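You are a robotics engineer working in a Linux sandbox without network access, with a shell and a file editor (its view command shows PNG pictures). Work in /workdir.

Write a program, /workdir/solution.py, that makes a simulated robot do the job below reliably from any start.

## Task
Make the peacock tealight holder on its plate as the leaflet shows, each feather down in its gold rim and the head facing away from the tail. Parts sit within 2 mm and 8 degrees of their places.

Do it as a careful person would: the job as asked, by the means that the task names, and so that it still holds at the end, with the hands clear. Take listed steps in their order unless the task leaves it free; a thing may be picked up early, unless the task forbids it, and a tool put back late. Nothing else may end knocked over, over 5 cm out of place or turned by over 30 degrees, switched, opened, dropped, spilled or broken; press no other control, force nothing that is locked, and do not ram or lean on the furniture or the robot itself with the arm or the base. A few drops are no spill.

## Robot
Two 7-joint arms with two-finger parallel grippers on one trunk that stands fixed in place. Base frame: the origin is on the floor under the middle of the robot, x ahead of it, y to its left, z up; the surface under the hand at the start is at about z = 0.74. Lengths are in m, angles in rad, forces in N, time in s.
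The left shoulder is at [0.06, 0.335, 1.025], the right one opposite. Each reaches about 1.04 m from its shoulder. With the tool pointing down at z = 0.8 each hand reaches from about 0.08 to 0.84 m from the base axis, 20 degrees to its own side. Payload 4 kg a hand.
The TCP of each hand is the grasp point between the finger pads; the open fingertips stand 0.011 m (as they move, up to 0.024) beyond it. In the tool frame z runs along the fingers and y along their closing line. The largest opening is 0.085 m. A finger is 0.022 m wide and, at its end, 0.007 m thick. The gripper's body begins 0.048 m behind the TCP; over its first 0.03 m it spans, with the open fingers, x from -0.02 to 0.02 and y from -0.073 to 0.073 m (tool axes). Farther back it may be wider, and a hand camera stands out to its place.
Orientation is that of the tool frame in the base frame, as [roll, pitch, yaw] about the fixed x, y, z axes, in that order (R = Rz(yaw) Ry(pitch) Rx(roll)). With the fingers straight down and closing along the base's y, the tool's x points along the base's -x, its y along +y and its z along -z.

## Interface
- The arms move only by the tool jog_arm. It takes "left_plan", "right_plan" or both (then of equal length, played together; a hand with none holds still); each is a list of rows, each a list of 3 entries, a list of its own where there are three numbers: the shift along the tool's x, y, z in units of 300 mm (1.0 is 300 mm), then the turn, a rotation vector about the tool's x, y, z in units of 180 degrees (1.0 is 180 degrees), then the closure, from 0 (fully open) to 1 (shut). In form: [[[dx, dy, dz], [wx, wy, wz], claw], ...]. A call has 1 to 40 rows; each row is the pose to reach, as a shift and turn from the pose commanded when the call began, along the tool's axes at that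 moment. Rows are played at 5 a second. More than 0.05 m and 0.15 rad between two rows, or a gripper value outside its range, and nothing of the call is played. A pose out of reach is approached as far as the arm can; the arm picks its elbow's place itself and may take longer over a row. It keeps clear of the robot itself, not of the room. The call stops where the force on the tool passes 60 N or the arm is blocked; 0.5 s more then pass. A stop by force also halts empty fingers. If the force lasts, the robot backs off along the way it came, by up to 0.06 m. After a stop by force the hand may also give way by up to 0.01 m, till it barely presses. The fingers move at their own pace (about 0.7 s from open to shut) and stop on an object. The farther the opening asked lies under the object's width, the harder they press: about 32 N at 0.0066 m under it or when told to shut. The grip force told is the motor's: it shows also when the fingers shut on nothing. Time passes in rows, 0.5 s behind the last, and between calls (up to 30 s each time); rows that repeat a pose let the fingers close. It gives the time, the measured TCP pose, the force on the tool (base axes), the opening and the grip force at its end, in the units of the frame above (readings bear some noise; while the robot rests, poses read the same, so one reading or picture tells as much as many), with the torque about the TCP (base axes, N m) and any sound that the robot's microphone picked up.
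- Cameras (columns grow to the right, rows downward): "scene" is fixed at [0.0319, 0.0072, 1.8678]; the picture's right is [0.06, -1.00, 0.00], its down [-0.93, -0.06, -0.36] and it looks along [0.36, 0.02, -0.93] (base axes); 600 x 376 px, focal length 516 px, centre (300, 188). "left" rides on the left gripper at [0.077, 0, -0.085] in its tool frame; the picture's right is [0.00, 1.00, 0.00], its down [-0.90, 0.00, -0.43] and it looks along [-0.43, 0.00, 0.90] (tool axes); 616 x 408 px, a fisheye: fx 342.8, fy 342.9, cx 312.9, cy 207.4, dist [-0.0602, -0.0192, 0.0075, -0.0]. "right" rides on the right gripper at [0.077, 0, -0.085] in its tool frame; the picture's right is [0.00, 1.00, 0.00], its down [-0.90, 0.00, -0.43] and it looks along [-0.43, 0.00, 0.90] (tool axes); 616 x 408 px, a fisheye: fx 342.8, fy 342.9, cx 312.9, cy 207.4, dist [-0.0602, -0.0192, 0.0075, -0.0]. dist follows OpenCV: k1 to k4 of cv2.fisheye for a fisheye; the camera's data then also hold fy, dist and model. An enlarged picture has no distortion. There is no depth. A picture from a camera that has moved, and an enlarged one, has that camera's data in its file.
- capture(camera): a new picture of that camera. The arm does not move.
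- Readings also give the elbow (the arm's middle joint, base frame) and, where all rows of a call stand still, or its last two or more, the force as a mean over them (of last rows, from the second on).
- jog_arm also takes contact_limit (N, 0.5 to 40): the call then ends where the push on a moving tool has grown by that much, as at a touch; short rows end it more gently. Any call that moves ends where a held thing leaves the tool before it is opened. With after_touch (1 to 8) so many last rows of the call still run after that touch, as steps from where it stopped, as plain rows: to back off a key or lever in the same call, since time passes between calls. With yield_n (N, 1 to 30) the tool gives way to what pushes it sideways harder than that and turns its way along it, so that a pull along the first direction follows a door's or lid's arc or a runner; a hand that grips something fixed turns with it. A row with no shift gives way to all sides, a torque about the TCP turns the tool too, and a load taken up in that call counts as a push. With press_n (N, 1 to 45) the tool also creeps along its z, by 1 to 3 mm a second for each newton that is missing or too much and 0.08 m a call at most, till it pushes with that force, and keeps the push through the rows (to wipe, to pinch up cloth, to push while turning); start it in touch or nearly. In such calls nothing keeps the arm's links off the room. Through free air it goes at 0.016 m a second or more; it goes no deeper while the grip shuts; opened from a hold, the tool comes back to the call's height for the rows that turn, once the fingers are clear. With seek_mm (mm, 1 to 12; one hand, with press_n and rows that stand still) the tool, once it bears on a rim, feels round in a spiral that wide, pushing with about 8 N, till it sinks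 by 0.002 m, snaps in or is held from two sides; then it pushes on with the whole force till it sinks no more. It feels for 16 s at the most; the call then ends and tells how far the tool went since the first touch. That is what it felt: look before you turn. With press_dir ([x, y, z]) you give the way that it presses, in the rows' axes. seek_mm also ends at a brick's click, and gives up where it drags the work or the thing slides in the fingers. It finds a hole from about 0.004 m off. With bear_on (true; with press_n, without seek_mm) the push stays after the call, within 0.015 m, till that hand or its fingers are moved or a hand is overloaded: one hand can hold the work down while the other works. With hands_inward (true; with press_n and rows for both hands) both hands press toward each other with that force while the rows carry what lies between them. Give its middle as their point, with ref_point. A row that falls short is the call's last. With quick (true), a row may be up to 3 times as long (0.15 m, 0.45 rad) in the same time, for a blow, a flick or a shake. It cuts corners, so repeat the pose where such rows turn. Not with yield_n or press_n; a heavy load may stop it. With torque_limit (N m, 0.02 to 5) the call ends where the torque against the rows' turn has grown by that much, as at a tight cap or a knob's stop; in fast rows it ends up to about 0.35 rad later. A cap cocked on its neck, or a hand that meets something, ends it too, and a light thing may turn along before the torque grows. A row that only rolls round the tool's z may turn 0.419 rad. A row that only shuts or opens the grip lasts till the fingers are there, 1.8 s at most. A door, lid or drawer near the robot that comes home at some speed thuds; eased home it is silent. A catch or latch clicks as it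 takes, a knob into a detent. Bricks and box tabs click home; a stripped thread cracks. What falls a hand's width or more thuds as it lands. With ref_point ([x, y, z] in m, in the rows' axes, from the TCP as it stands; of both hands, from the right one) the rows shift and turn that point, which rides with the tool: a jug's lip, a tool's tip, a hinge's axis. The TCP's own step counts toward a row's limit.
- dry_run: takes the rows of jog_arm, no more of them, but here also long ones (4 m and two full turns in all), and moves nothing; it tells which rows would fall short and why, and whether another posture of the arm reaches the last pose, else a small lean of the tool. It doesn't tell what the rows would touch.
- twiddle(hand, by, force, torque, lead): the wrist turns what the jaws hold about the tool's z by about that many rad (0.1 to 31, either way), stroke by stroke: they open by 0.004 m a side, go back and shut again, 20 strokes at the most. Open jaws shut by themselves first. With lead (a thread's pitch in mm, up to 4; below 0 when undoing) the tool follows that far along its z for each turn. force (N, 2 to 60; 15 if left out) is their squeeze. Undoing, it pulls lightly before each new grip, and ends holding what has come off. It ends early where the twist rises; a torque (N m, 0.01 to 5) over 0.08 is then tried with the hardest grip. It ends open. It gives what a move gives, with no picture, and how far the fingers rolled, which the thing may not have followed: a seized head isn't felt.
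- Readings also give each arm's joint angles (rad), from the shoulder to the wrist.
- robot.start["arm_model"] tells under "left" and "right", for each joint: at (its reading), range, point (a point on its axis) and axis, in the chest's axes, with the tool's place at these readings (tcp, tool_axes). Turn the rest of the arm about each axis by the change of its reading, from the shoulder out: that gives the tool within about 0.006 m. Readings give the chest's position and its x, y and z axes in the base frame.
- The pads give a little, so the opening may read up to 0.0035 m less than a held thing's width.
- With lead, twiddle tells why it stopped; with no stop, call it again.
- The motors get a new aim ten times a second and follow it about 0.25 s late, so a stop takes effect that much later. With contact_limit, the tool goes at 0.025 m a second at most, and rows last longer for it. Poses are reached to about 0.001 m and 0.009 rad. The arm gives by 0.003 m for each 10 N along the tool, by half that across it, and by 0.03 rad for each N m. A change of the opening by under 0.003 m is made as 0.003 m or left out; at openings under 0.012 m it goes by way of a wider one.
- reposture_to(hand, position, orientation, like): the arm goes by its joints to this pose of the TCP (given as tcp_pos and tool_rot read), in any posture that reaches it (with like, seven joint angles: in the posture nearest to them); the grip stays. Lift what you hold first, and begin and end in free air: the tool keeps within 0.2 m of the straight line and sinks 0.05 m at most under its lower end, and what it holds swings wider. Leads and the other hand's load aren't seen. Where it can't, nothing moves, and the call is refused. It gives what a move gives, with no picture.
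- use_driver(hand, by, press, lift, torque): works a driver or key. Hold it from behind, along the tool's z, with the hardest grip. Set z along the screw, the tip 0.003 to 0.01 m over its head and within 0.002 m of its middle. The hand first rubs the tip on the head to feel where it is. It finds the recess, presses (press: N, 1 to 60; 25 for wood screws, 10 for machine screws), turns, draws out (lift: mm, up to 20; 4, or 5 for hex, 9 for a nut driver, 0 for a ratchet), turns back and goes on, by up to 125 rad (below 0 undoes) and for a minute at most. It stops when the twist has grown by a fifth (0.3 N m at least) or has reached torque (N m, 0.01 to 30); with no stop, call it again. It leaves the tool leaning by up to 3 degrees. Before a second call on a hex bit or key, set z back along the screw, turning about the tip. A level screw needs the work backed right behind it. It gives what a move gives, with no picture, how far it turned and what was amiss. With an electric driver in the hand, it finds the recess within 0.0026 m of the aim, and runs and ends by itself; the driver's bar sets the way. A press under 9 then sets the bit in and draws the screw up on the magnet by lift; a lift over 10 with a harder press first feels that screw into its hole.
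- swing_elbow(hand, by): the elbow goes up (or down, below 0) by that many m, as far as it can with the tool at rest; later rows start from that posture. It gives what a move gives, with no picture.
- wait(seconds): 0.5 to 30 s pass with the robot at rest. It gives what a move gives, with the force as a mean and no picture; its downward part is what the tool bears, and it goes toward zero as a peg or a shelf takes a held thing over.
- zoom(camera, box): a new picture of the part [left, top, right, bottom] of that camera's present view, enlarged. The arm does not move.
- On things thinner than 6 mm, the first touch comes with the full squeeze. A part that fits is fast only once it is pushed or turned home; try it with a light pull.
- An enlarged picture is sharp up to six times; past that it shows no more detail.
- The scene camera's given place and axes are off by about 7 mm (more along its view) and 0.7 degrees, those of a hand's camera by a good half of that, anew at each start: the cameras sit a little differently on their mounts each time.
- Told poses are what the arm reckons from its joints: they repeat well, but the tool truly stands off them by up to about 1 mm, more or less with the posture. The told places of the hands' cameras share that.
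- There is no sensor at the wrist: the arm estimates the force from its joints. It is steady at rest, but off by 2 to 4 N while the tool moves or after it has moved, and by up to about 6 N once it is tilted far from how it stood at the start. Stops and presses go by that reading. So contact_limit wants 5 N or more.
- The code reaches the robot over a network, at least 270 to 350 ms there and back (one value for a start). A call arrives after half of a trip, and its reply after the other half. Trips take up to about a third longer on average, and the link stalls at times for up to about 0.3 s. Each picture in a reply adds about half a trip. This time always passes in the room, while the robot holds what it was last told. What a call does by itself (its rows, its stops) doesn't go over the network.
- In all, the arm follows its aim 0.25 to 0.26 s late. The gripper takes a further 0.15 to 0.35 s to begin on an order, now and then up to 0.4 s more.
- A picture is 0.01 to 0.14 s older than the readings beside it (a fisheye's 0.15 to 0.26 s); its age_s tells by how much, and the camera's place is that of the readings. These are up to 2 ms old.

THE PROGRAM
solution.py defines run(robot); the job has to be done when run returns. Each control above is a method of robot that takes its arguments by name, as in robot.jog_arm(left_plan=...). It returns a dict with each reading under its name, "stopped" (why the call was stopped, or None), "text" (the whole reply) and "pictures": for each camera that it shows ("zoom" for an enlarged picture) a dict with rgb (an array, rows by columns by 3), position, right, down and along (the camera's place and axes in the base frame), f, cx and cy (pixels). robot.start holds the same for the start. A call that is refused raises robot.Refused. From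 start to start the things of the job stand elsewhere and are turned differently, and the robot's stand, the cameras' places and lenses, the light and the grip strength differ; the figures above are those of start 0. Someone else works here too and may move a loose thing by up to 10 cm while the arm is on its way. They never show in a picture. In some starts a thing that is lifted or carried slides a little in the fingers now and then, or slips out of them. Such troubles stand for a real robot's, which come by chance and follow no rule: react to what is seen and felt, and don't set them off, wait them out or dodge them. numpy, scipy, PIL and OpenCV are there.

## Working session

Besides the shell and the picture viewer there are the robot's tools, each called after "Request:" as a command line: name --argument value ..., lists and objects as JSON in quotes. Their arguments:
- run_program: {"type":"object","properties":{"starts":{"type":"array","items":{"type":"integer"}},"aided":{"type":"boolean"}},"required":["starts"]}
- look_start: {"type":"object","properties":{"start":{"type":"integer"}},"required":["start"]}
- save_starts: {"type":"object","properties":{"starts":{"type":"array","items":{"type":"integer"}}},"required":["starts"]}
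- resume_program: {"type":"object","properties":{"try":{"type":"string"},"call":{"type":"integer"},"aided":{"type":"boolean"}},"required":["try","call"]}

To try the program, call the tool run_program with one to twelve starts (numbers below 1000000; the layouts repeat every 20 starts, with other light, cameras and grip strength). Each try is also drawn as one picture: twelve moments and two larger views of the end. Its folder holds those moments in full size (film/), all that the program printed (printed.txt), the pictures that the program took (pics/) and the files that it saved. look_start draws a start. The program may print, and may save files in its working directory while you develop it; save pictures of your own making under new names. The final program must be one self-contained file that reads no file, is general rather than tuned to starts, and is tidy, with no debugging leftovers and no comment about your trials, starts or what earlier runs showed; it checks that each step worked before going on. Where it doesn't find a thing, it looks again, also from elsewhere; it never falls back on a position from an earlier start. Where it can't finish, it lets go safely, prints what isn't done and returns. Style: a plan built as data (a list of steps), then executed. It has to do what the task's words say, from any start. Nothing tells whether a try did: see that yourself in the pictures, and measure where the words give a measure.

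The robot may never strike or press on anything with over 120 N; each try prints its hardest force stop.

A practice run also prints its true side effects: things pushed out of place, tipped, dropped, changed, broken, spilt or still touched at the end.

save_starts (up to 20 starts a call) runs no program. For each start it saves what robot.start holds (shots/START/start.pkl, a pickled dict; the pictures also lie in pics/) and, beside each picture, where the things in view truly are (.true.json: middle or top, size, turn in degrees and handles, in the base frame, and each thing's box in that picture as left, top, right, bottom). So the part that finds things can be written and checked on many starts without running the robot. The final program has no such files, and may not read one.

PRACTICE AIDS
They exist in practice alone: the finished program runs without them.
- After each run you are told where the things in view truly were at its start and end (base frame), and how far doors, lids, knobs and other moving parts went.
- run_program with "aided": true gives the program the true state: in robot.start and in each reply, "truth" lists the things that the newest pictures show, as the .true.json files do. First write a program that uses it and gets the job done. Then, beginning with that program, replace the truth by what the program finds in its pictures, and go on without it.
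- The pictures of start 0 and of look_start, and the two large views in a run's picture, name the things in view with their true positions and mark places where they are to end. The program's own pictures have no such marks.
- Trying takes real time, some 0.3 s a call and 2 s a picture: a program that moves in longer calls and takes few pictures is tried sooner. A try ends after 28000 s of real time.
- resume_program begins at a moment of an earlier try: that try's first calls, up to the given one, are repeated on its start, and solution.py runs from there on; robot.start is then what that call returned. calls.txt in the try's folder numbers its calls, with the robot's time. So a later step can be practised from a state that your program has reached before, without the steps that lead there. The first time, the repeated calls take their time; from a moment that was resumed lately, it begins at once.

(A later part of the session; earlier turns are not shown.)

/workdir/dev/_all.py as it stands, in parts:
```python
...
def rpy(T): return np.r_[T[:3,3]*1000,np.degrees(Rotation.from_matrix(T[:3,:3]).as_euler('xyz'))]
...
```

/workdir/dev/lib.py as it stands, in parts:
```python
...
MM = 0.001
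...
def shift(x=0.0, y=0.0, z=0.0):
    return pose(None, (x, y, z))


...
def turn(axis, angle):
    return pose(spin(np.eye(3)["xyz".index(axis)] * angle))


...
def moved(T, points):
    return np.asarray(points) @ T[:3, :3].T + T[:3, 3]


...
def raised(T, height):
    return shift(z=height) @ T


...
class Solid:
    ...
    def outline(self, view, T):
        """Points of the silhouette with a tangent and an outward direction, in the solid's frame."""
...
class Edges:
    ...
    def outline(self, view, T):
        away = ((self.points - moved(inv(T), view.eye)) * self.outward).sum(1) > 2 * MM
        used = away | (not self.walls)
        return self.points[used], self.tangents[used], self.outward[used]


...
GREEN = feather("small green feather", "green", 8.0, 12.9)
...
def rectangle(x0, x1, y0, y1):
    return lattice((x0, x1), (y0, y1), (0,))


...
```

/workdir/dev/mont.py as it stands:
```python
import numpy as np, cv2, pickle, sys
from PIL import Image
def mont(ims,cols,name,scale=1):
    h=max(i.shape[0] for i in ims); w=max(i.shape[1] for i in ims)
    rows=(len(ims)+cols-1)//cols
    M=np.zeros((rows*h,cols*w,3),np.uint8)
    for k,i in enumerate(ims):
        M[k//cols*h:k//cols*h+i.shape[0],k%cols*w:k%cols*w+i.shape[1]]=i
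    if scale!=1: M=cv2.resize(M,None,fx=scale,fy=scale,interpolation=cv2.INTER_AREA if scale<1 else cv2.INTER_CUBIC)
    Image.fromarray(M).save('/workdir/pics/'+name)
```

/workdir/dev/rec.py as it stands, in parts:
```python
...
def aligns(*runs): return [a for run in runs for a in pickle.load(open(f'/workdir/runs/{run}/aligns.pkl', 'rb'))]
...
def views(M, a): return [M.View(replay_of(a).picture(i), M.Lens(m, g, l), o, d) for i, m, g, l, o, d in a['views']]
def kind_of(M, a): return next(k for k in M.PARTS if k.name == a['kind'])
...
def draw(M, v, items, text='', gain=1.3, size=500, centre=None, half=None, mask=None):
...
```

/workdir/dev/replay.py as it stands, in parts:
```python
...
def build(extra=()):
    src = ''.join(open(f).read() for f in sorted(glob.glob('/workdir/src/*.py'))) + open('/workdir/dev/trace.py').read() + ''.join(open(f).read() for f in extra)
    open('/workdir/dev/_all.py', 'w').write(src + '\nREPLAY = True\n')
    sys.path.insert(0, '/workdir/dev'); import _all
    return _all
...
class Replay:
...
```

```bash
cd /workdir/dev && cat > t9.py <<'E'
from rec import *
from mont import mont
M=build(); MM=.001
ims=[]
def matpose(run):
    l=[x for x in open(f'/workdir/runs/{run}/trace.txt') if 'survey' in x][0]
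    v=np.array(l.split('mat [')[1].split(']')[0].split(),float); return M.shift(*v[:3]/1000)@M.turn('z',v[5]*M.DEG)
c=M.rectangle(-.15,.15,-.35,.35)[[0,1,3,2,0]]; line=np.vstack([np.linspace(a,b,300) for a,b in zip(c,c[1:])])
for run,lo,hi in(('020_start16',48,56),('020_start9',48,55)):
    A=[a for a in aligns(run) if lo<=a['call']<=hi]; mat=matpose(run); print(M.rpy(mat))
    for a in (max(A[:-1],key=lambda a:a['support']),A[-1]):
        for v in views(M,a)[:1]:
            ims.append(draw(M,v,[(M.GREEN.shape,a['pose']),(line,mat),(line,M.raised(mat,-.011))],f"{run[4:]} {a['call']} {a['support']:.2f}",size=380,gain=1.2))
for run,call in(('020_start12',89),('020_start15',208),('020_start0',711),('020_start0',715),('020_start6',651),('020_start15',2070),('020_start15',2093)):
    a=max([a for a in aligns(run) if a['call']==call and a['colour']=='any'],key=lambda a:a['support']); k=kind_of(M,a); v=views(M,a)[0]
    ims.append(draw(M,v,[(k.outline[0],a['pose'])],f"{run[4:]} {a['call']} {a['support']:.2f}",size=380,centre=M.moved(a['pose'],k.middle),half=k.radius*1.3,gain=1.4))
for run in ('020_start0','020_start6'):
    a=[a for a in aligns(run) if a['kind']=='peacock head' and a['who'][0]=='measure_load']
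    print([(x['call'],round(x['support'],2),x['count']) for x in a])
mont(ims[:12],4,'m.png')
E
python t9.py; grep -n "head" ../runs/020_start6/trace.txt | cut -c1-150 | tail -22
```

```text
[ 542.3 -176.2  751.     0.     0.    -0.6]
[445.2  28.8 751.    0.    0.   -0.3]
[(762, np.float64(0.95), 56), (762, np.float64(0.96), 56), (762, np.float64(0.95), 56), (766, np.float64(0.96), 55), (768, np.float64(0.93), 55), (770, np.float64(0.96), 55), (772, np.float64(0.94), 31), (792, np.float64(0.75), 51), (792, np.float64(0.77), 53), (792, np.float64(0.76), 51), (796, np.float64(0.77), 53), (798, np.float64(0.81), 53), (800, np.float64(0.7), 53)]
[(684, np.float64(0.69), 49), (684, np.float64(0.77), 44), (684, np.float64(0.77), 44), (688, np.float64(0.96), 46), (690, np.float64(0.89), 47), (692, np.float64(0.76), 21), (712, np.float64(0.83), 46), (712, np.float64(0.93), 45), (712, np.float64(0.93), 45), (716, np.float64(0.94), 49), (718, np.float64(0.92), 49), (720, np.float64(0.88), 49)]
14:      peacock head [ 601.7 -265.7  758. ] s0.80 n1
23:      peacock head [ 599.  -237.3  758. ] s0.80 n3
30:[  45    166] examine right peacock head [ 601.7 -265.7  758. ] s0.80 n1 -> peacock head [ 588.3 -237.3  751.    -0.    -0.   -83.5] s0.59 n1 mid [
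345:      peacock head [ 588.3 -237.3  751.    -0.    -0.   -83.5] s0.59 n7
372:[ 677   1189] examine right peacock head [ 588.3 -237.3  751.    -0.    -0.   -83.5] s0.59 n8 -> peacock head [ 588.4 -237.4  751.    -0.    -0.  
374:[ 684   1204] measure_load s0.77 d[-0.2 -0.2] yaw-0.0 mid [-2.6 -0.2  3.4] TRUE peacock head [-1.8 -0.9  3.8] yaw-90 tilt0 
376:[ 688   1215] measure_load s0.96 d[0.  0.1] yaw0.1 mid [-2.6 -0.1  3.4] TRUE peacock head [-3.7 -0.9  3.4] yaw-90 tilt0 
378:[ 690   1217] measure_load s0.89 d[0.  0.1] yaw0.1 mid [-2.6 -0.1  3.4] TRUE peacock head [-3.2 -1.   3.2] yaw-90 tilt0 
381:[ 692   1221] measure_load s0.76 d[ 1.3 -0. ] yaw-0.0 mid [-1.3 -0.2  3.4] TRUE peacock head [-4.  -0.8  2.6] yaw-90 tilt0 
382:[ 693   1223] insert TROUBLE the peacock head has moved in the fingers
383:[ 693   1223] attempt TROUBLE the peacock head has moved in the fingers
384:[ 699   1234] lay_down peacock head [ 436.8 -190.7  751.5    0.    -0.1  180. ] s0.80 n2 
385:[ 705   1240] examine right peacock head [ 436.8 -190.7  751.5    0.    -0.1  180. ] s0.80 n2 -> peacock head [ 437.8 -190.4  751.     0.    -0.  
387:[ 712   1256] measure_load s0.93 d[-0.2  0. ] yaw0.0 mid [-2.4  0.   3.6] TRUE peacock head [-3.7 -0.7  3.1] yaw-89 tilt0 
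389:[ 716   1261] measure_load s0.94 d[0. 0.] yaw0.0 mid [-2.4  0.   3.6] TRUE peacock head [-4.1 -1.4  4.2] yaw-89 tilt0 
391:[ 718   1263] measure_load s0.92 d[0. 0.] yaw-0.0 mid [-2.4  0.   3.6] TRUE peacock head [-4.1 -0.9  4. ] yaw-89 tilt0 
394:[ 720   1267] measure_load s0.88 d[0.1 0. ] yaw0.1 mid [-2.3  0.   3.6] TRUE peacock head [-4.1 -0.8  3.3] yaw-89 tilt0 
402:[ 737   1298] inspect peacock head in its socket: True [-0.2  0.  -0.   0.  -0.  -0.7] 0.82 0.64 0.67 0.61 0.62 0.63 TRUE peacock head [ 4.6 -1.3 
403:[ 737   1298] attempt ==== peacock head in its socket True (3.7s)
```

View /workdir/pics/m.png

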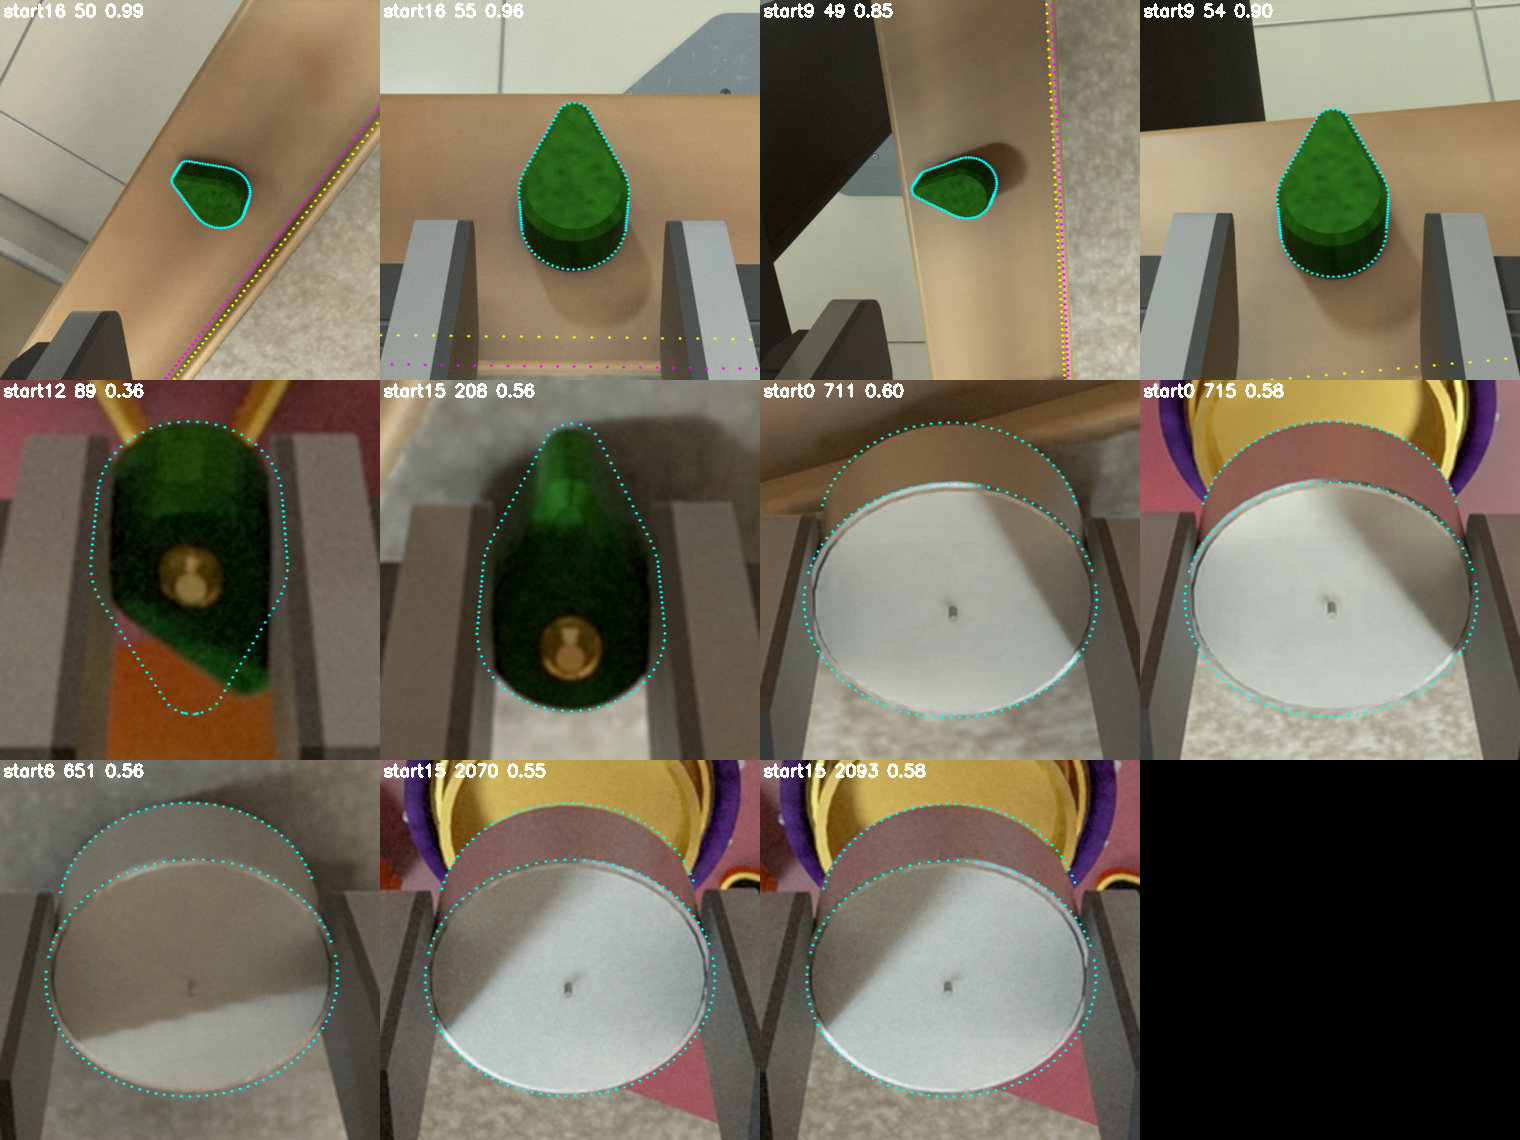

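```bash
cd /workdir/dev && python - <<'E'
from replay import *
for run,cs in(('020_start16',(55,56)),('020_start9',(54,55))):
    L=Replay(run).log
    for c in cs:
        n,k,r=L[c]; print(c,np.round(np.array(k['right_plan'][-1][0])*300,1),[(q[6:],r[q]) for q in r if q.startswith('right_') and 'gripper' not in q])
    print([l for l in r['text'].split('\n') if not l.startswith(('left','right','chest'))])
E
grep -h "choose_grasp" ../runs/0[12]*/trace.txt | awk '{for(i=1;i<=NF;i++) if($i=="tool") print $(i+1),$(i+2),$(i+3),$(i+4),$(i+5),$(i+6),$(i+7)}' | tr -d '[]' | awk '($5>45||$5<-45){print}' | head -20
```

```text
55 [-0.3  0.2 12.4] [('tcp_pos', [0.4012, -0.237, 0.7708]), ('tool_rot', [-3.137, -1.049, 3.136]), ('wrist_force', [1.7, 0.0, -0.7]), ('ft_torque', [0.38, 0.14, 0.1]), ('joint angles', [-0.005, 1.297, -0.347, 1.115, 0.093, 1.794, 2.824]), ('elbow', [0.4638, -0.338, 1.141])]
56 [ 0.   0.  16.2] [('tcp_pos', [0.3993, -0.2366, 0.7695]), ('tool_rot', [-3.136, -1.038, 3.134]), ('wrist_force', [0.4, 0.4, 2.5]), ('ft_torque', [0.17, -0.06, 0.27]), ('joint angles', [-0.009, 1.288, -0.349, 1.134, 0.093, 1.773, 2.82]), ('elbow', [0.463, -0.339, 1.144])]
['time: 172.0', "stopped in row 4 (right hand): the force on the tool changed by as much as was asked; the commanded pose now lies on the row's line, as far along as the tool got"]
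54 [-0.   0.4 11.7] [('tcp_pos', [0.2995, 0.1063, 0.7709]), ('tool_rot', [-3.101, -1.06, 3.023]), ('wrist_force', [-0.5, -0.7, -1.0]), ('ft_torque', [0.19, 0.34, -0.05]), ('joint angles', [0.656, 1.354, -0.077, 0.885, -0.595, 1.745, 2.506]), ('elbow', [0.3888, -0.0841, 1.1159])]
55 [-0.   0.  16.2] [('tcp_pos', [0.2913, 0.1069, 0.7676]), ('tool_rot', [-3.101, -1.054, 3.025]), ('wrist_force', [-2.1, 0.1, 0.8]), ('ft_torque', [0.16, 0.08, 0.0]), ('joint angles', [0.663, 1.344, -0.082, 0.92, -0.593, 1.716, 2.513]), ('elbow', [0.3859, -0.0821, 1.1199])]
['time: 208.4', "stopped in row 5 (right hand): the force on the tool changed by as much as was asked; the commanded pose now lies on the row's line, as far along as the tool got"]
412.6 69. 779.2 177.5 -45.3 164.5 
678. 296.1 764.2 177.2 -50.5 -96.9 
 399.5 -323. 775.8 179. -59.5 116.2
314.6 -63.7 764.9 179.5 -60. 50.8 
310.5 115. 762.6 179.4 -60. -0.7 
 221.2 356.3 766.6 -165.6 -49.2 -115.2
422. 240.7 773.3 178.8 -59.6 102.9 
 386.5 -236.5 762.7 -179.9 -60. -179.9
 384. -236.6 763.7 179.6 -51.9 179.9
 285.7 107.9 762.6 -177.5 -60.8 172.5
```

```bash
cd /workdir && wc -l src/* && cat src/00_top.py src/10_geometry.py src/20_shapes.py
```

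```text
    26 src/00_top.py
    93 src/10_geometry.py
   314 src/20_shapes.py
   180 src/30_view.py
   177 src/35_fit.py
   175 src/40_arm.py
   237 src/50_world.py
    92 src/55_route.py
   177 src/60_grasp.py
   103 src/65_examine.py
    37 src/70_plan.py
   481 src/80_builder.py
    36 src/90_run.py
  2128 total
"""Builds the peacock tealight holder with two arms and their hand cameras.

The program surveys the table, calibrates each hand camera on the plate and on its own
fingers, and then works through PLAN. Every part goes through the same loop until a
picture shows it seated: find it, choose a grasp, lift it, measure it in the fingers, and
either put it in its place or lay it down so that the next grasp is a better one.
"""
from dataclasses import dataclass, field
from functools import cached_property
from itertools import product

import cv2
import numpy as np
from scipy.optimize import least_squares
from scipy.spatial import ConvexHull
from scipy.spatial.transform import Rotation

MM = 0.001
DEG = np.pi / 180
UP = np.array([0.0, 0.0, 1.0])


class Trouble(Exception):
    """An attempt did not work out; the step looks again and tries anew."""


# ---------------------------------------------------------------- rigid motions

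def pose(rotation=None, position=(0, 0, 0)):
    T = np.eye(4)
    if rotation is not None:
        T[:3, :3] = rotation
    T[:3, 3] = position
    return T


def shift(x=0.0, y=0.0, z=0.0):
    return pose(None, (x, y, z))


def spin(vector):
    return cv2.Rodrigues(np.asarray(vector, float))[0]


def turn(axis, angle):
    return pose(spin(np.eye(3)["xyz".index(axis)] * angle))


def inv(T):
    return pose(T[:3, :3].T, -T[:3, :3].T @ T[:3, 3])


def moved(T, points):
    return np.asarray(points) @ T[:3, :3].T + T[:3, 3]


def twist(six):
    """The motion given by a shift and a rotation vector."""
    return pose(spin(six[3:]), six[:3])


def untwist(T):
    return np.r_[T[:3, 3], Rotation.from_matrix(T[:3, :3]).as_rotvec()]


def unit(v):
    return v / (np.linalg.norm(v, axis=-1, keepdims=True) + 1e-12)


def span(v):
    return float(np.linalg.norm(v))


def angle_between(a, b):
    return float(np.arctan2(span(np.cross(a, b)), np.dot(a, b)))


def rotation_onto(a, b):
    """The smallest rotation that takes direction a to direction b."""
    return spin(unit(np.cross(a, b)) * angle_between(a, b))


def heading(v):
    return float(np.arctan2(v[1], v[0]))


def raised(T, height):
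    return shift(z=height) @ T


def backed(T, distance):
    """The tool drawn back along its own axis."""
    return T @ shift(z=-distance)


def upright(T):
    """The pose turned the shortest way so that its z points up."""
    return pose(rotation_onto(T[:3, 2], UP) @ T[:3, :3], T[:3, 3])


def lean(T):
    """The angle by which a tool is off pointing down the z of its frame."""
    return angle_between(T[:3, 2], -UP)


def tool_down(position, camera_side):
    """A tool pointing straight down, its camera toward the heading camera_side."""
    return pose(None, position) @ turn("z", camera_side) @ turn("x", np.pi)


def circle(radius, z=0.0, x=0.0, n=40):
    a = np.arange(n) * 2 * np.pi / n
    return np.c_[x + radius * np.cos(a), radius * np.sin(a), np.full(n, z)]


def lattice(xs, ys, zs):
    return np.array(list(product(xs, ys, zs)), float)


# ---------------------------------------------------------------- shapes

def around(points, flat):
    """Evenly spaced points, with their tangents, along those points that make the hull of a flat image of them."""
    corners = points[cv2.convexHull(flat.astype(np.float32), returnPoints=False)[:, 0]]
    sides = np.roll(corners, -1, 0) - corners
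    ends = np.cumsum(np.linalg.norm(sides, axis=1))
    stops = np.arange(0.4 * MM, ends[-1], 0.8 * MM)
    side = np.searchsorted(ends, stops)
    return corners[side] + sides[side] - unit(sides[side]) * (ends[side] - stops)[:, None], unit(sides[side])


class Solid:
    """A union of convex pieces, seen by its silhouette."""

    def __init__(self, *pieces):
        self.pieces = pieces
        self.points = np.vstack(pieces)

    def outline(self, view, T):
        """Points of the silhouette with a tangent and an outward direction, in the solid's frame."""
        cover = view.cover([moved(T, piece) for piece in self.pieces])
        found = []
        for piece in self.pieces:
            points, tangents = around(piece, view.project(moved(T, piece)))
            found.append(np.stack([points, tangents, points - piece.mean(0)]))
        points, tangents, outward = np.concatenate(found, 1)
        pixels, normals = view.across(T, points, tangents, outward)
        free = ~sample(cover, pixels + 2.0 * normals)
        return points[free], tangents[free], outward[free]


class Edges:
    """Sharp edges; with walls, only those whose wall faces away from the camera are used."""

    def __init__(self, points, tangents, outward, walls):
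        self.points, self.tangents, self.outward, self.walls = points, tangents, outward, walls

    def outline(self, view, T):
        away = ((self.points - moved(inv(T), view.eye)) * self.outward).sum(1) > 2 * MM
        used = away | (not self.walls)
        return self.points[used], self.tangents[used], self.outward[used]


@dataclass
class Sunk:
    """A shape of which only what stands above a level can be seen."""
    shape: Solid
    level: float

    def outline(self, view, T):
        outline = self.shape.outline(view, T)
        return [values[moved(T, outline[0])[:, 2] > self.level] for values in outline]


@dataclass
class Squeezed:
    """A soft shape, pressed by a matrix that works in its own frame."""
    shape: Solid
    matrix: np.ndarray

    def outline(self, view, T):
        points, tangents, outward = self.shape.outline(view, T @ self.matrix)
        return moved(self.matrix, points), tangents, outward


def teardrop(radius, tip_radius, length, z, n=32):
    return np.vstack([circle(radius, z, 0, n), circle(tip_radius, z, length, n)])


def feather_shape(radius, length):
    """Origin under the gem, x toward the tip, z through the gem."""
    layers = ((0.7, 0.0), (0.0, 0.9), (0.0, 10.3), (1.35, 11.8))
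    return Solid(np.vstack([teardrop(radius - cut, 2.5 - cut, length, z) for cut, z in layers]) * MM)


def feather_face(radius, length):
    """The edges of a feather's top and of its gem."""
    loops = (teardrop(radius, 2.5, length, 10.3) * MM, circle(0.355 * radius, 11.9) * MM)
    points, tangents = np.concatenate([around(loop, loop[:, :2]) for loop in loops], 1)
    return Edges(points, tangents, np.cross(tangents, UP), walls=False)


def bangle_shape():
    section = ((30.0, 0), (31.1, 2.5), (31.1, 7.5), (30.0, 10), (27.3, 10), (26.6, 8.7), (26.6, 1.3), (27.3, 0))
    cuts = np.stack([circle(r, z, n=40) for r, z in section], 1) * MM
    return Solid(*[np.vstack([cuts[i - 1], cuts[i]]) for i in range(len(cuts))])


def cylinder(radius, height, n=48):
    return np.vstack([circle(radius, 0, n=n), circle(radius, height, n=n)]) * MM


def head_shape():
    """The blue body; origin under the tenon, x toward the beak."""
    sections = ((0.0, 12.6, 9.0, 0), (0.7, 23.8, 11.0, 1), (-0.1, 32.3, 9.3, -11), (-3.1, 44.5, 6.2, -8),
                (-4.1, 55.3, 5.7, 7), (-1.1, 64.4, 5.7, 40), (5.1, 67.4, 4.7, 84), (8.9, 65.3, 3.7, 128))
    cuts = [moved(shift(x, 0, z) @ turn("y", lean * DEG), circle(r, n=20)) * MM for x, z, r, lean in sections]
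    return Solid(*[np.vstack(pair) for pair in zip(cuts, cuts[1:])])


def annulus(outer, inner, z):
    outward = circle(1.0, n=120)
    return Edges(np.vstack([outward * radius + UP * z for radius in (outer, inner)]) * MM,
                 np.cross(UP, np.vstack([outward, outward])), np.vstack([outward, -outward]), walls=False)


def drum(radius, height):
    """The whole top edge of a cylinder, and the side of its foot that faces the camera."""
    ring = circle(1.0, n=100)
    outward = np.vstack([ring, -ring, -ring])
    return Edges(np.vstack([circle(radius, z, n=100) for z in (height, height, 0.3)]) * MM, np.cross(UP, outward), outward, walls=True)


@dataclass(frozen=True)
class Hold:
    """A way to pinch a part: the closing line, the width across it, and the line along which the pads bear."""
    axis: np.ndarray
    width: float
    line: np.ndarray
    cost: float = 0.0


def hold(angle, width, low, high, cost=0.0, x=0.0, y=0.0):
    """A hold from the side through the point x, y; the closing line is turned by angle from the part's y."""
    heights = np.arange(low, high + 0.1)
    return Hold(turn("z", angle * DEG)[:3, 1], width * MM, lattice((x,), (y,), heights) * MM, cost)


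@dataclass(frozen=True, eq=False)
class Kind:
    """One sort of part."""
    name: str
    form: str               # "feather", "round" or "head"
    colour: str
    shape: Solid            # what a camera sees in that colour
    body: np.ndarray        # points whose hull is the whole part
    holds: tuple = ()
    detail: tuple = None    # edges and their colour, where these show better than the silhouette
    gaps: tuple = (3.5 * MM, 2 * MM)    # left between each open pad and the part, with much and with little room
    is_ring: bool = False
    face: Edges = None      # edges that show it exactly from above, wherever it lies

    @cached_property
    def middle(self):
        return (self.body.min(0) + self.body.max(0)) / 2

    @cached_property
    def radius(self):
        return float(np.linalg.norm(self.body - self.middle, axis=1).max())

    def footing(self, down):
        """How far inside its base the part's weight falls when it is tilted so that this is its way down."""
        base = cv2.convexHull((self.body[self.body[:, 2] < 0.1 * MM, :2] / MM).astype(np.float32))
        moments = cv2.moments(base)
        weight = np.array([moments["m10"], moments["m01"]]) / moments["m00"] + down[:2] * self.middle[2] / MM / max(-down[2], 0.1)
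        return cv2.pointPolygonTest(base, weight.tolist(), True) * MM

    @property
    def outline(self):
        return self.detail or (self.shape, self.colour)

    @property
    def pieces(self):
        """Convex pieces that cover the whole part."""
        return self.shape.pieces if self.is_ring else [self.body]


def feather(name, colour, radius, length):
    shape = feather_shape(radius, length)
    holds = [hold(angle, 2 * radius, 1, 10, abs(angle) / 15) for angle in (0, -10, 10, -19, 19)]
    holds.append(hold(90, radius + length + 2.5, 1, 10, 5.0, x=(length + 2.5 - radius) / 2))
    for way in (np.array([-0.45, side * 0.89, 0]) for side in (1, -1)):
        holds.append(Hold(UP, 12.5 * MM, (way * np.arange(-radius, radius)[:, None] + UP * 6) * MM, 2.0))
    return Kind(name, "feather", colour, shape, shape.points, tuple(holds), face=feather_face(radius, length))


def bangle(name, colour):
    holds = tuple(hold(angle, 62.4, 1, 9) for angle in range(0, 180, 15))
    return Kind(name, "round", colour, bangle_shape(), cylinder(31, 10), holds, gaps=(4 * MM, 2.5 * MM), is_ring=True)


def round_part(name, colour, shape, radius, height, detail=None):
    holds = tuple(hold(angle, 2 * radius, 1, height - 1) for angle in range(0, 180, 15))
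    return Kind(name, "round", colour, shape, cylinder(radius, height), holds, detail)


GREEN = feather("small green feather", "green", 8.0, 12.9)
TEAL = feather("large teal feather", "teal", 12.0, 20.9)
BLUE = feather("large blue feather", "blue", 12.0, 20.9)
PURPLE_BANGLE = bangle("purple bangle", "purple")
GOLD_BANGLE = bangle("gold bangle", "gold")
CUP = round_part("candle cup", "gold", Solid(np.vstack([circle(r, z, n=48) for r, z in ((21.4, 0), (22.2, 1.2), (22.3, 20.5))]) * MM),
                 22.4, 20.5, (annulus(22.3, 20.4, 20.5), "shine"))
TEALIGHT = round_part("tealight", "white", Solid(circle(18.8, 15.6, n=48) * MM), 19, 16, (drum(19, 16), "any"))
TENON = lattice((-6.5, 6.5), (-4.5, 4.5), (0, 12.6)) * MM
CREST = np.array([(-6, 0, 79), (0.6, 0, 81), (7, 0, 79), (16.5, 0, 62)]) * MM
HEAD = Kind("peacock head", "head", "blue", head_shape(), np.vstack([head_shape().points, TENON, CREST]),
            tuple(hold(angle, 22, 19, 29, abs(angle) / 45, x=0.6) for angle in range(-75, 91, 15)), gaps=(9 * MM, 3.5 * MM))
STAND = Kind("wooden stand", "round", "wood", None, cylinder(15, 12))
PARTS = (GREEN, TEAL, BLUE, PURPLE_BANGLE, GOLD_BANGLE, CUP, TEALIGHT, HEAD)

# The plate's frame: origin on its top under the post's axis, x toward the tail.
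PLATE_THICKNESS, MAT_THICKNESS = 12 * MM, 11 * MM
RIM_TOP, POST_TOP, SOCKET_TOP = 3 * MM, 30 * MM, 11.1 * MM
POST_FLOOR, CUP_FLOOR, CUP_HEIGHT = 20.7 * MM, 14.3 * MM, 20.5 * MM
POST = cylinder(26, 30)
INNER_RIMS = [turn("z", a * DEG) @ shift(66 * MM) @ turn("z", np.pi) for a in (-76, -38, 0, 38, 76)]
OUTER_RIMS = [turn("z", a * DEG) @ shift(104 * MM) @ turn("z", np.pi) for a in range(-90, 91, 30)]
RIMS = [(T, 9.5 * MM, 12.9 * MM) for T in INNER_RIMS] + [(T, 13.5 * MM, 20.9 * MM) for T in OUTER_RIMS]
RIM_WALL = 1.45 * MM
SOCKET = shift(-62 * MM) @ turn("z", np.pi)
SOCKET_HOLE, SOCKET_WALL = np.array([7.5, 5.5]) * MM, 3.7 * MM


def plate_outline():
    arc = np.linspace(-98, 98, 40) * DEG
    return np.vstack([125 * np.c_[np.cos(arc), np.sin(arc), 0 * arc], circle(20, 0, -70)]) * MM


def plate_fittings():
    """The gold rims, the post and the socket as convex bodies."""
    rims = [moved(T, np.vstack([teardrop(r + RIM_WALL, 4 * MM + RIM_WALL, length, z) for z in (0, RIM_TOP)]))
            for T, r, length in RIMS]
    x, y = SOCKET_HOLE + SOCKET_WALL
    return rims + [POST, moved(SOCKET, lattice((-x, x), (-y, y), (0, SOCKET_TOP)))]


def plate_edges():
    """The top edges of the gold rims, the post and the socket."""
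    points, outward = [], []
    for T, radius, length in RIMS:
        taper = np.arcsin((radius - 4 * MM) / length)
        normals = circle(1.0, n=int(radius / MM * 3))
        tip = (normals[:, :1] > np.sin(taper))
        wall = np.where(tip, normals * 4 * MM + (length, 0, 0), normals * radius)
        for side, share in product((1, -1), np.linspace(0.1, 0.9, int(length / MM / 2.2))):
            normal = np.array([np.sin(taper), side * np.cos(taper), 0])
            normals = np.vstack([normals, normal])
            wall = np.vstack([wall, normal * (radius + (4 * MM - radius) * share) + (length * share, 0, 0)])
        points += [moved(T, wall + normals * out + UP * RIM_TOP) for out in (0, RIM_WALL)]
        outward += [sign * normals @ T[:3, :3].T for sign in (-1, 1)]
    points.append(circle(25 * MM, POST_TOP, n=72))
    outward.append(circle(1.0, n=72))
    for (wall, sign), axis, side in product(((0, -1), (SOCKET_WALL, 1)), (0, 1), (1, -1)):
        along = np.eye(3)[1 - axis] * (SOCKET_HOLE[1 - axis] + wall) * np.linspace(-0.8, 0.8, 12)[:, None]
        normal = np.eye(3)[axis] * side
        points.append(moved(SOCKET, along + normal * (SOCKET_HOLE[axis] + wall) + UP * SOCKET_TOP))
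        outward.append(np.tile(sign * SOCKET[:3, :3] @ normal, (12, 1)))
    outward = np.vstack(outward)
    return Edges(np.vstack(points), np.cross(UP, outward), outward, walls=True)


PLATE_OUTLINE, PLATE_FITTINGS, PLATE_EDGES = plate_outline(), plate_fittings(), plate_edges()

# The gripper, in the tool frame.
FULL_OPENING, PAD_HALF_WIDTH, PAD_THICKNESS = 0.0853, 11 * MM, 7.5 * MM


def fingertip(opening):
    """How far the fingertips stand beyond the TCP; they swing on links as they close."""
    link, spread = 0.05715, 0.037
    return 0.0107 + np.sqrt(link ** 2 - (spread - (FULL_OPENING - opening) / 2) ** 2) - np.sqrt(link ** 2 - spread ** 2)


def gripper_bodies(opening):
    """Convex bodies that cover the fingers, their links and the palm."""
    tip, bodies = fingertip(opening), [lattice((-0.022, 0.022), (-0.05, 0.05), (-0.046, -0.085))]
    pad = ((11, 0, 0), (11, 7.5, 0), (8, 14, 11), (8, 16, 38), (11, 0, 38))
    link = ((12, -2, 36), (15, 33, 38), (15, 35, 55), (20, -12, 50))
    for side in (1, -1):
        pad_points, link_points = (np.array([(s * x * MM, side * (opening / 2 + y * MM), tip - back * MM)
                                             for x, y, back in corners for s in (1, -1)]) for corners in (pad, link))
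        root = lattice((-0.02, 0.02), (side * 0.005, side * 0.073), (-0.08,))
        bodies += [pad_points, np.vstack([link_points, root])]
    return bodies


def pad_edges(opening):
    """The inner edges and the ends of the pads that the hand camera sees against the room."""
    tip, x = fingertip(opening), PAD_HALF_WIDTH
    share = np.linspace(0, 1, 16)[:, None]
    lines = []
    for side in (1, -1):
        y = side * (opening / 2 - 0.2 * MM)
        lines += [((-x, y, tip - 5 * MM), (-x, y, tip - 30 * MM), (0, -side, 0)),
                  ((-7 * MM, y, tip), (7 * MM, y, tip), (0, 0, 1)),
                  ((x - 1.2 * MM, y + side * 1.5 * MM, tip - 0.6 * MM), (x - 1.2 * MM, y + side * 5.5 * MM, tip - 0.6 * MM), (0, 0, 1))]
    a, b, out = (np.array(column, float)[:, None] for column in zip(*lines))
    return Edges(*[v.reshape(-1, 3) for v in (a + (b - a) * share, unit(b - a) + 0 * share, out + 0 * share)], walls=False)


def finger_points(width, gap):
    """Points on the fingers' ends, from where they stand gap off a part to where they have closed on it."""
    tip, points = fingertip(width), []
    for back, half, thickness in ((0, 9, 7.5), (2.5, 11, 7.5), (7, 11, 8), (11, 10, 14), (18, 11, 14), (26, 11, 15)):
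        xs = np.linspace(-half, half, 6 if back < 1 else 2) * MM
        ys = width / 2 + np.linspace(0.7 * MM, gap + thickness * MM, 4)
        points.append(lattice(xs, np.r_[ys, -ys], (tip - back * MM,)))
    return np.vstack(points)


def hand_points(opening):
    """Points on the rest of the gripper, the camera and the wrist, with a margin."""
    tip, links = fingertip(opening), opening / 2 + np.array([0, 12, 24, 34]) * MM
    points = [lattice((-0.015, 0, 0.015), np.r_[links, -links], (tip - 0.038, tip - 0.052)),
              lattice((-0.02, 0, 0.02), np.linspace(-0.07, 0.07, 11), (-0.062, -0.078)),
              lattice((-0.02, 0, 0.02), np.linspace(-0.036, 0.036, 7), (-0.046,)),
              lattice(np.linspace(0.05, 0.098, 5), (-0.022, -0.007, 0.007, 0.022), (-0.074, -0.09, -0.11)),
              lattice((0.06, 0.085), (-0.045, -0.015, 0.015, 0.045), (-0.15, -0.19))]
    rings = ((0.04, 0.075), (0.04, 0.11), (0.05, 0.14), (0.05, 0.18), (0.05, 0.22), (0.055, 0.26), (0.065, 0.31), (0.065, 0.35))
    return np.vstack(points + [circle(radius, -back, n=20) for radius, back in rings])
```

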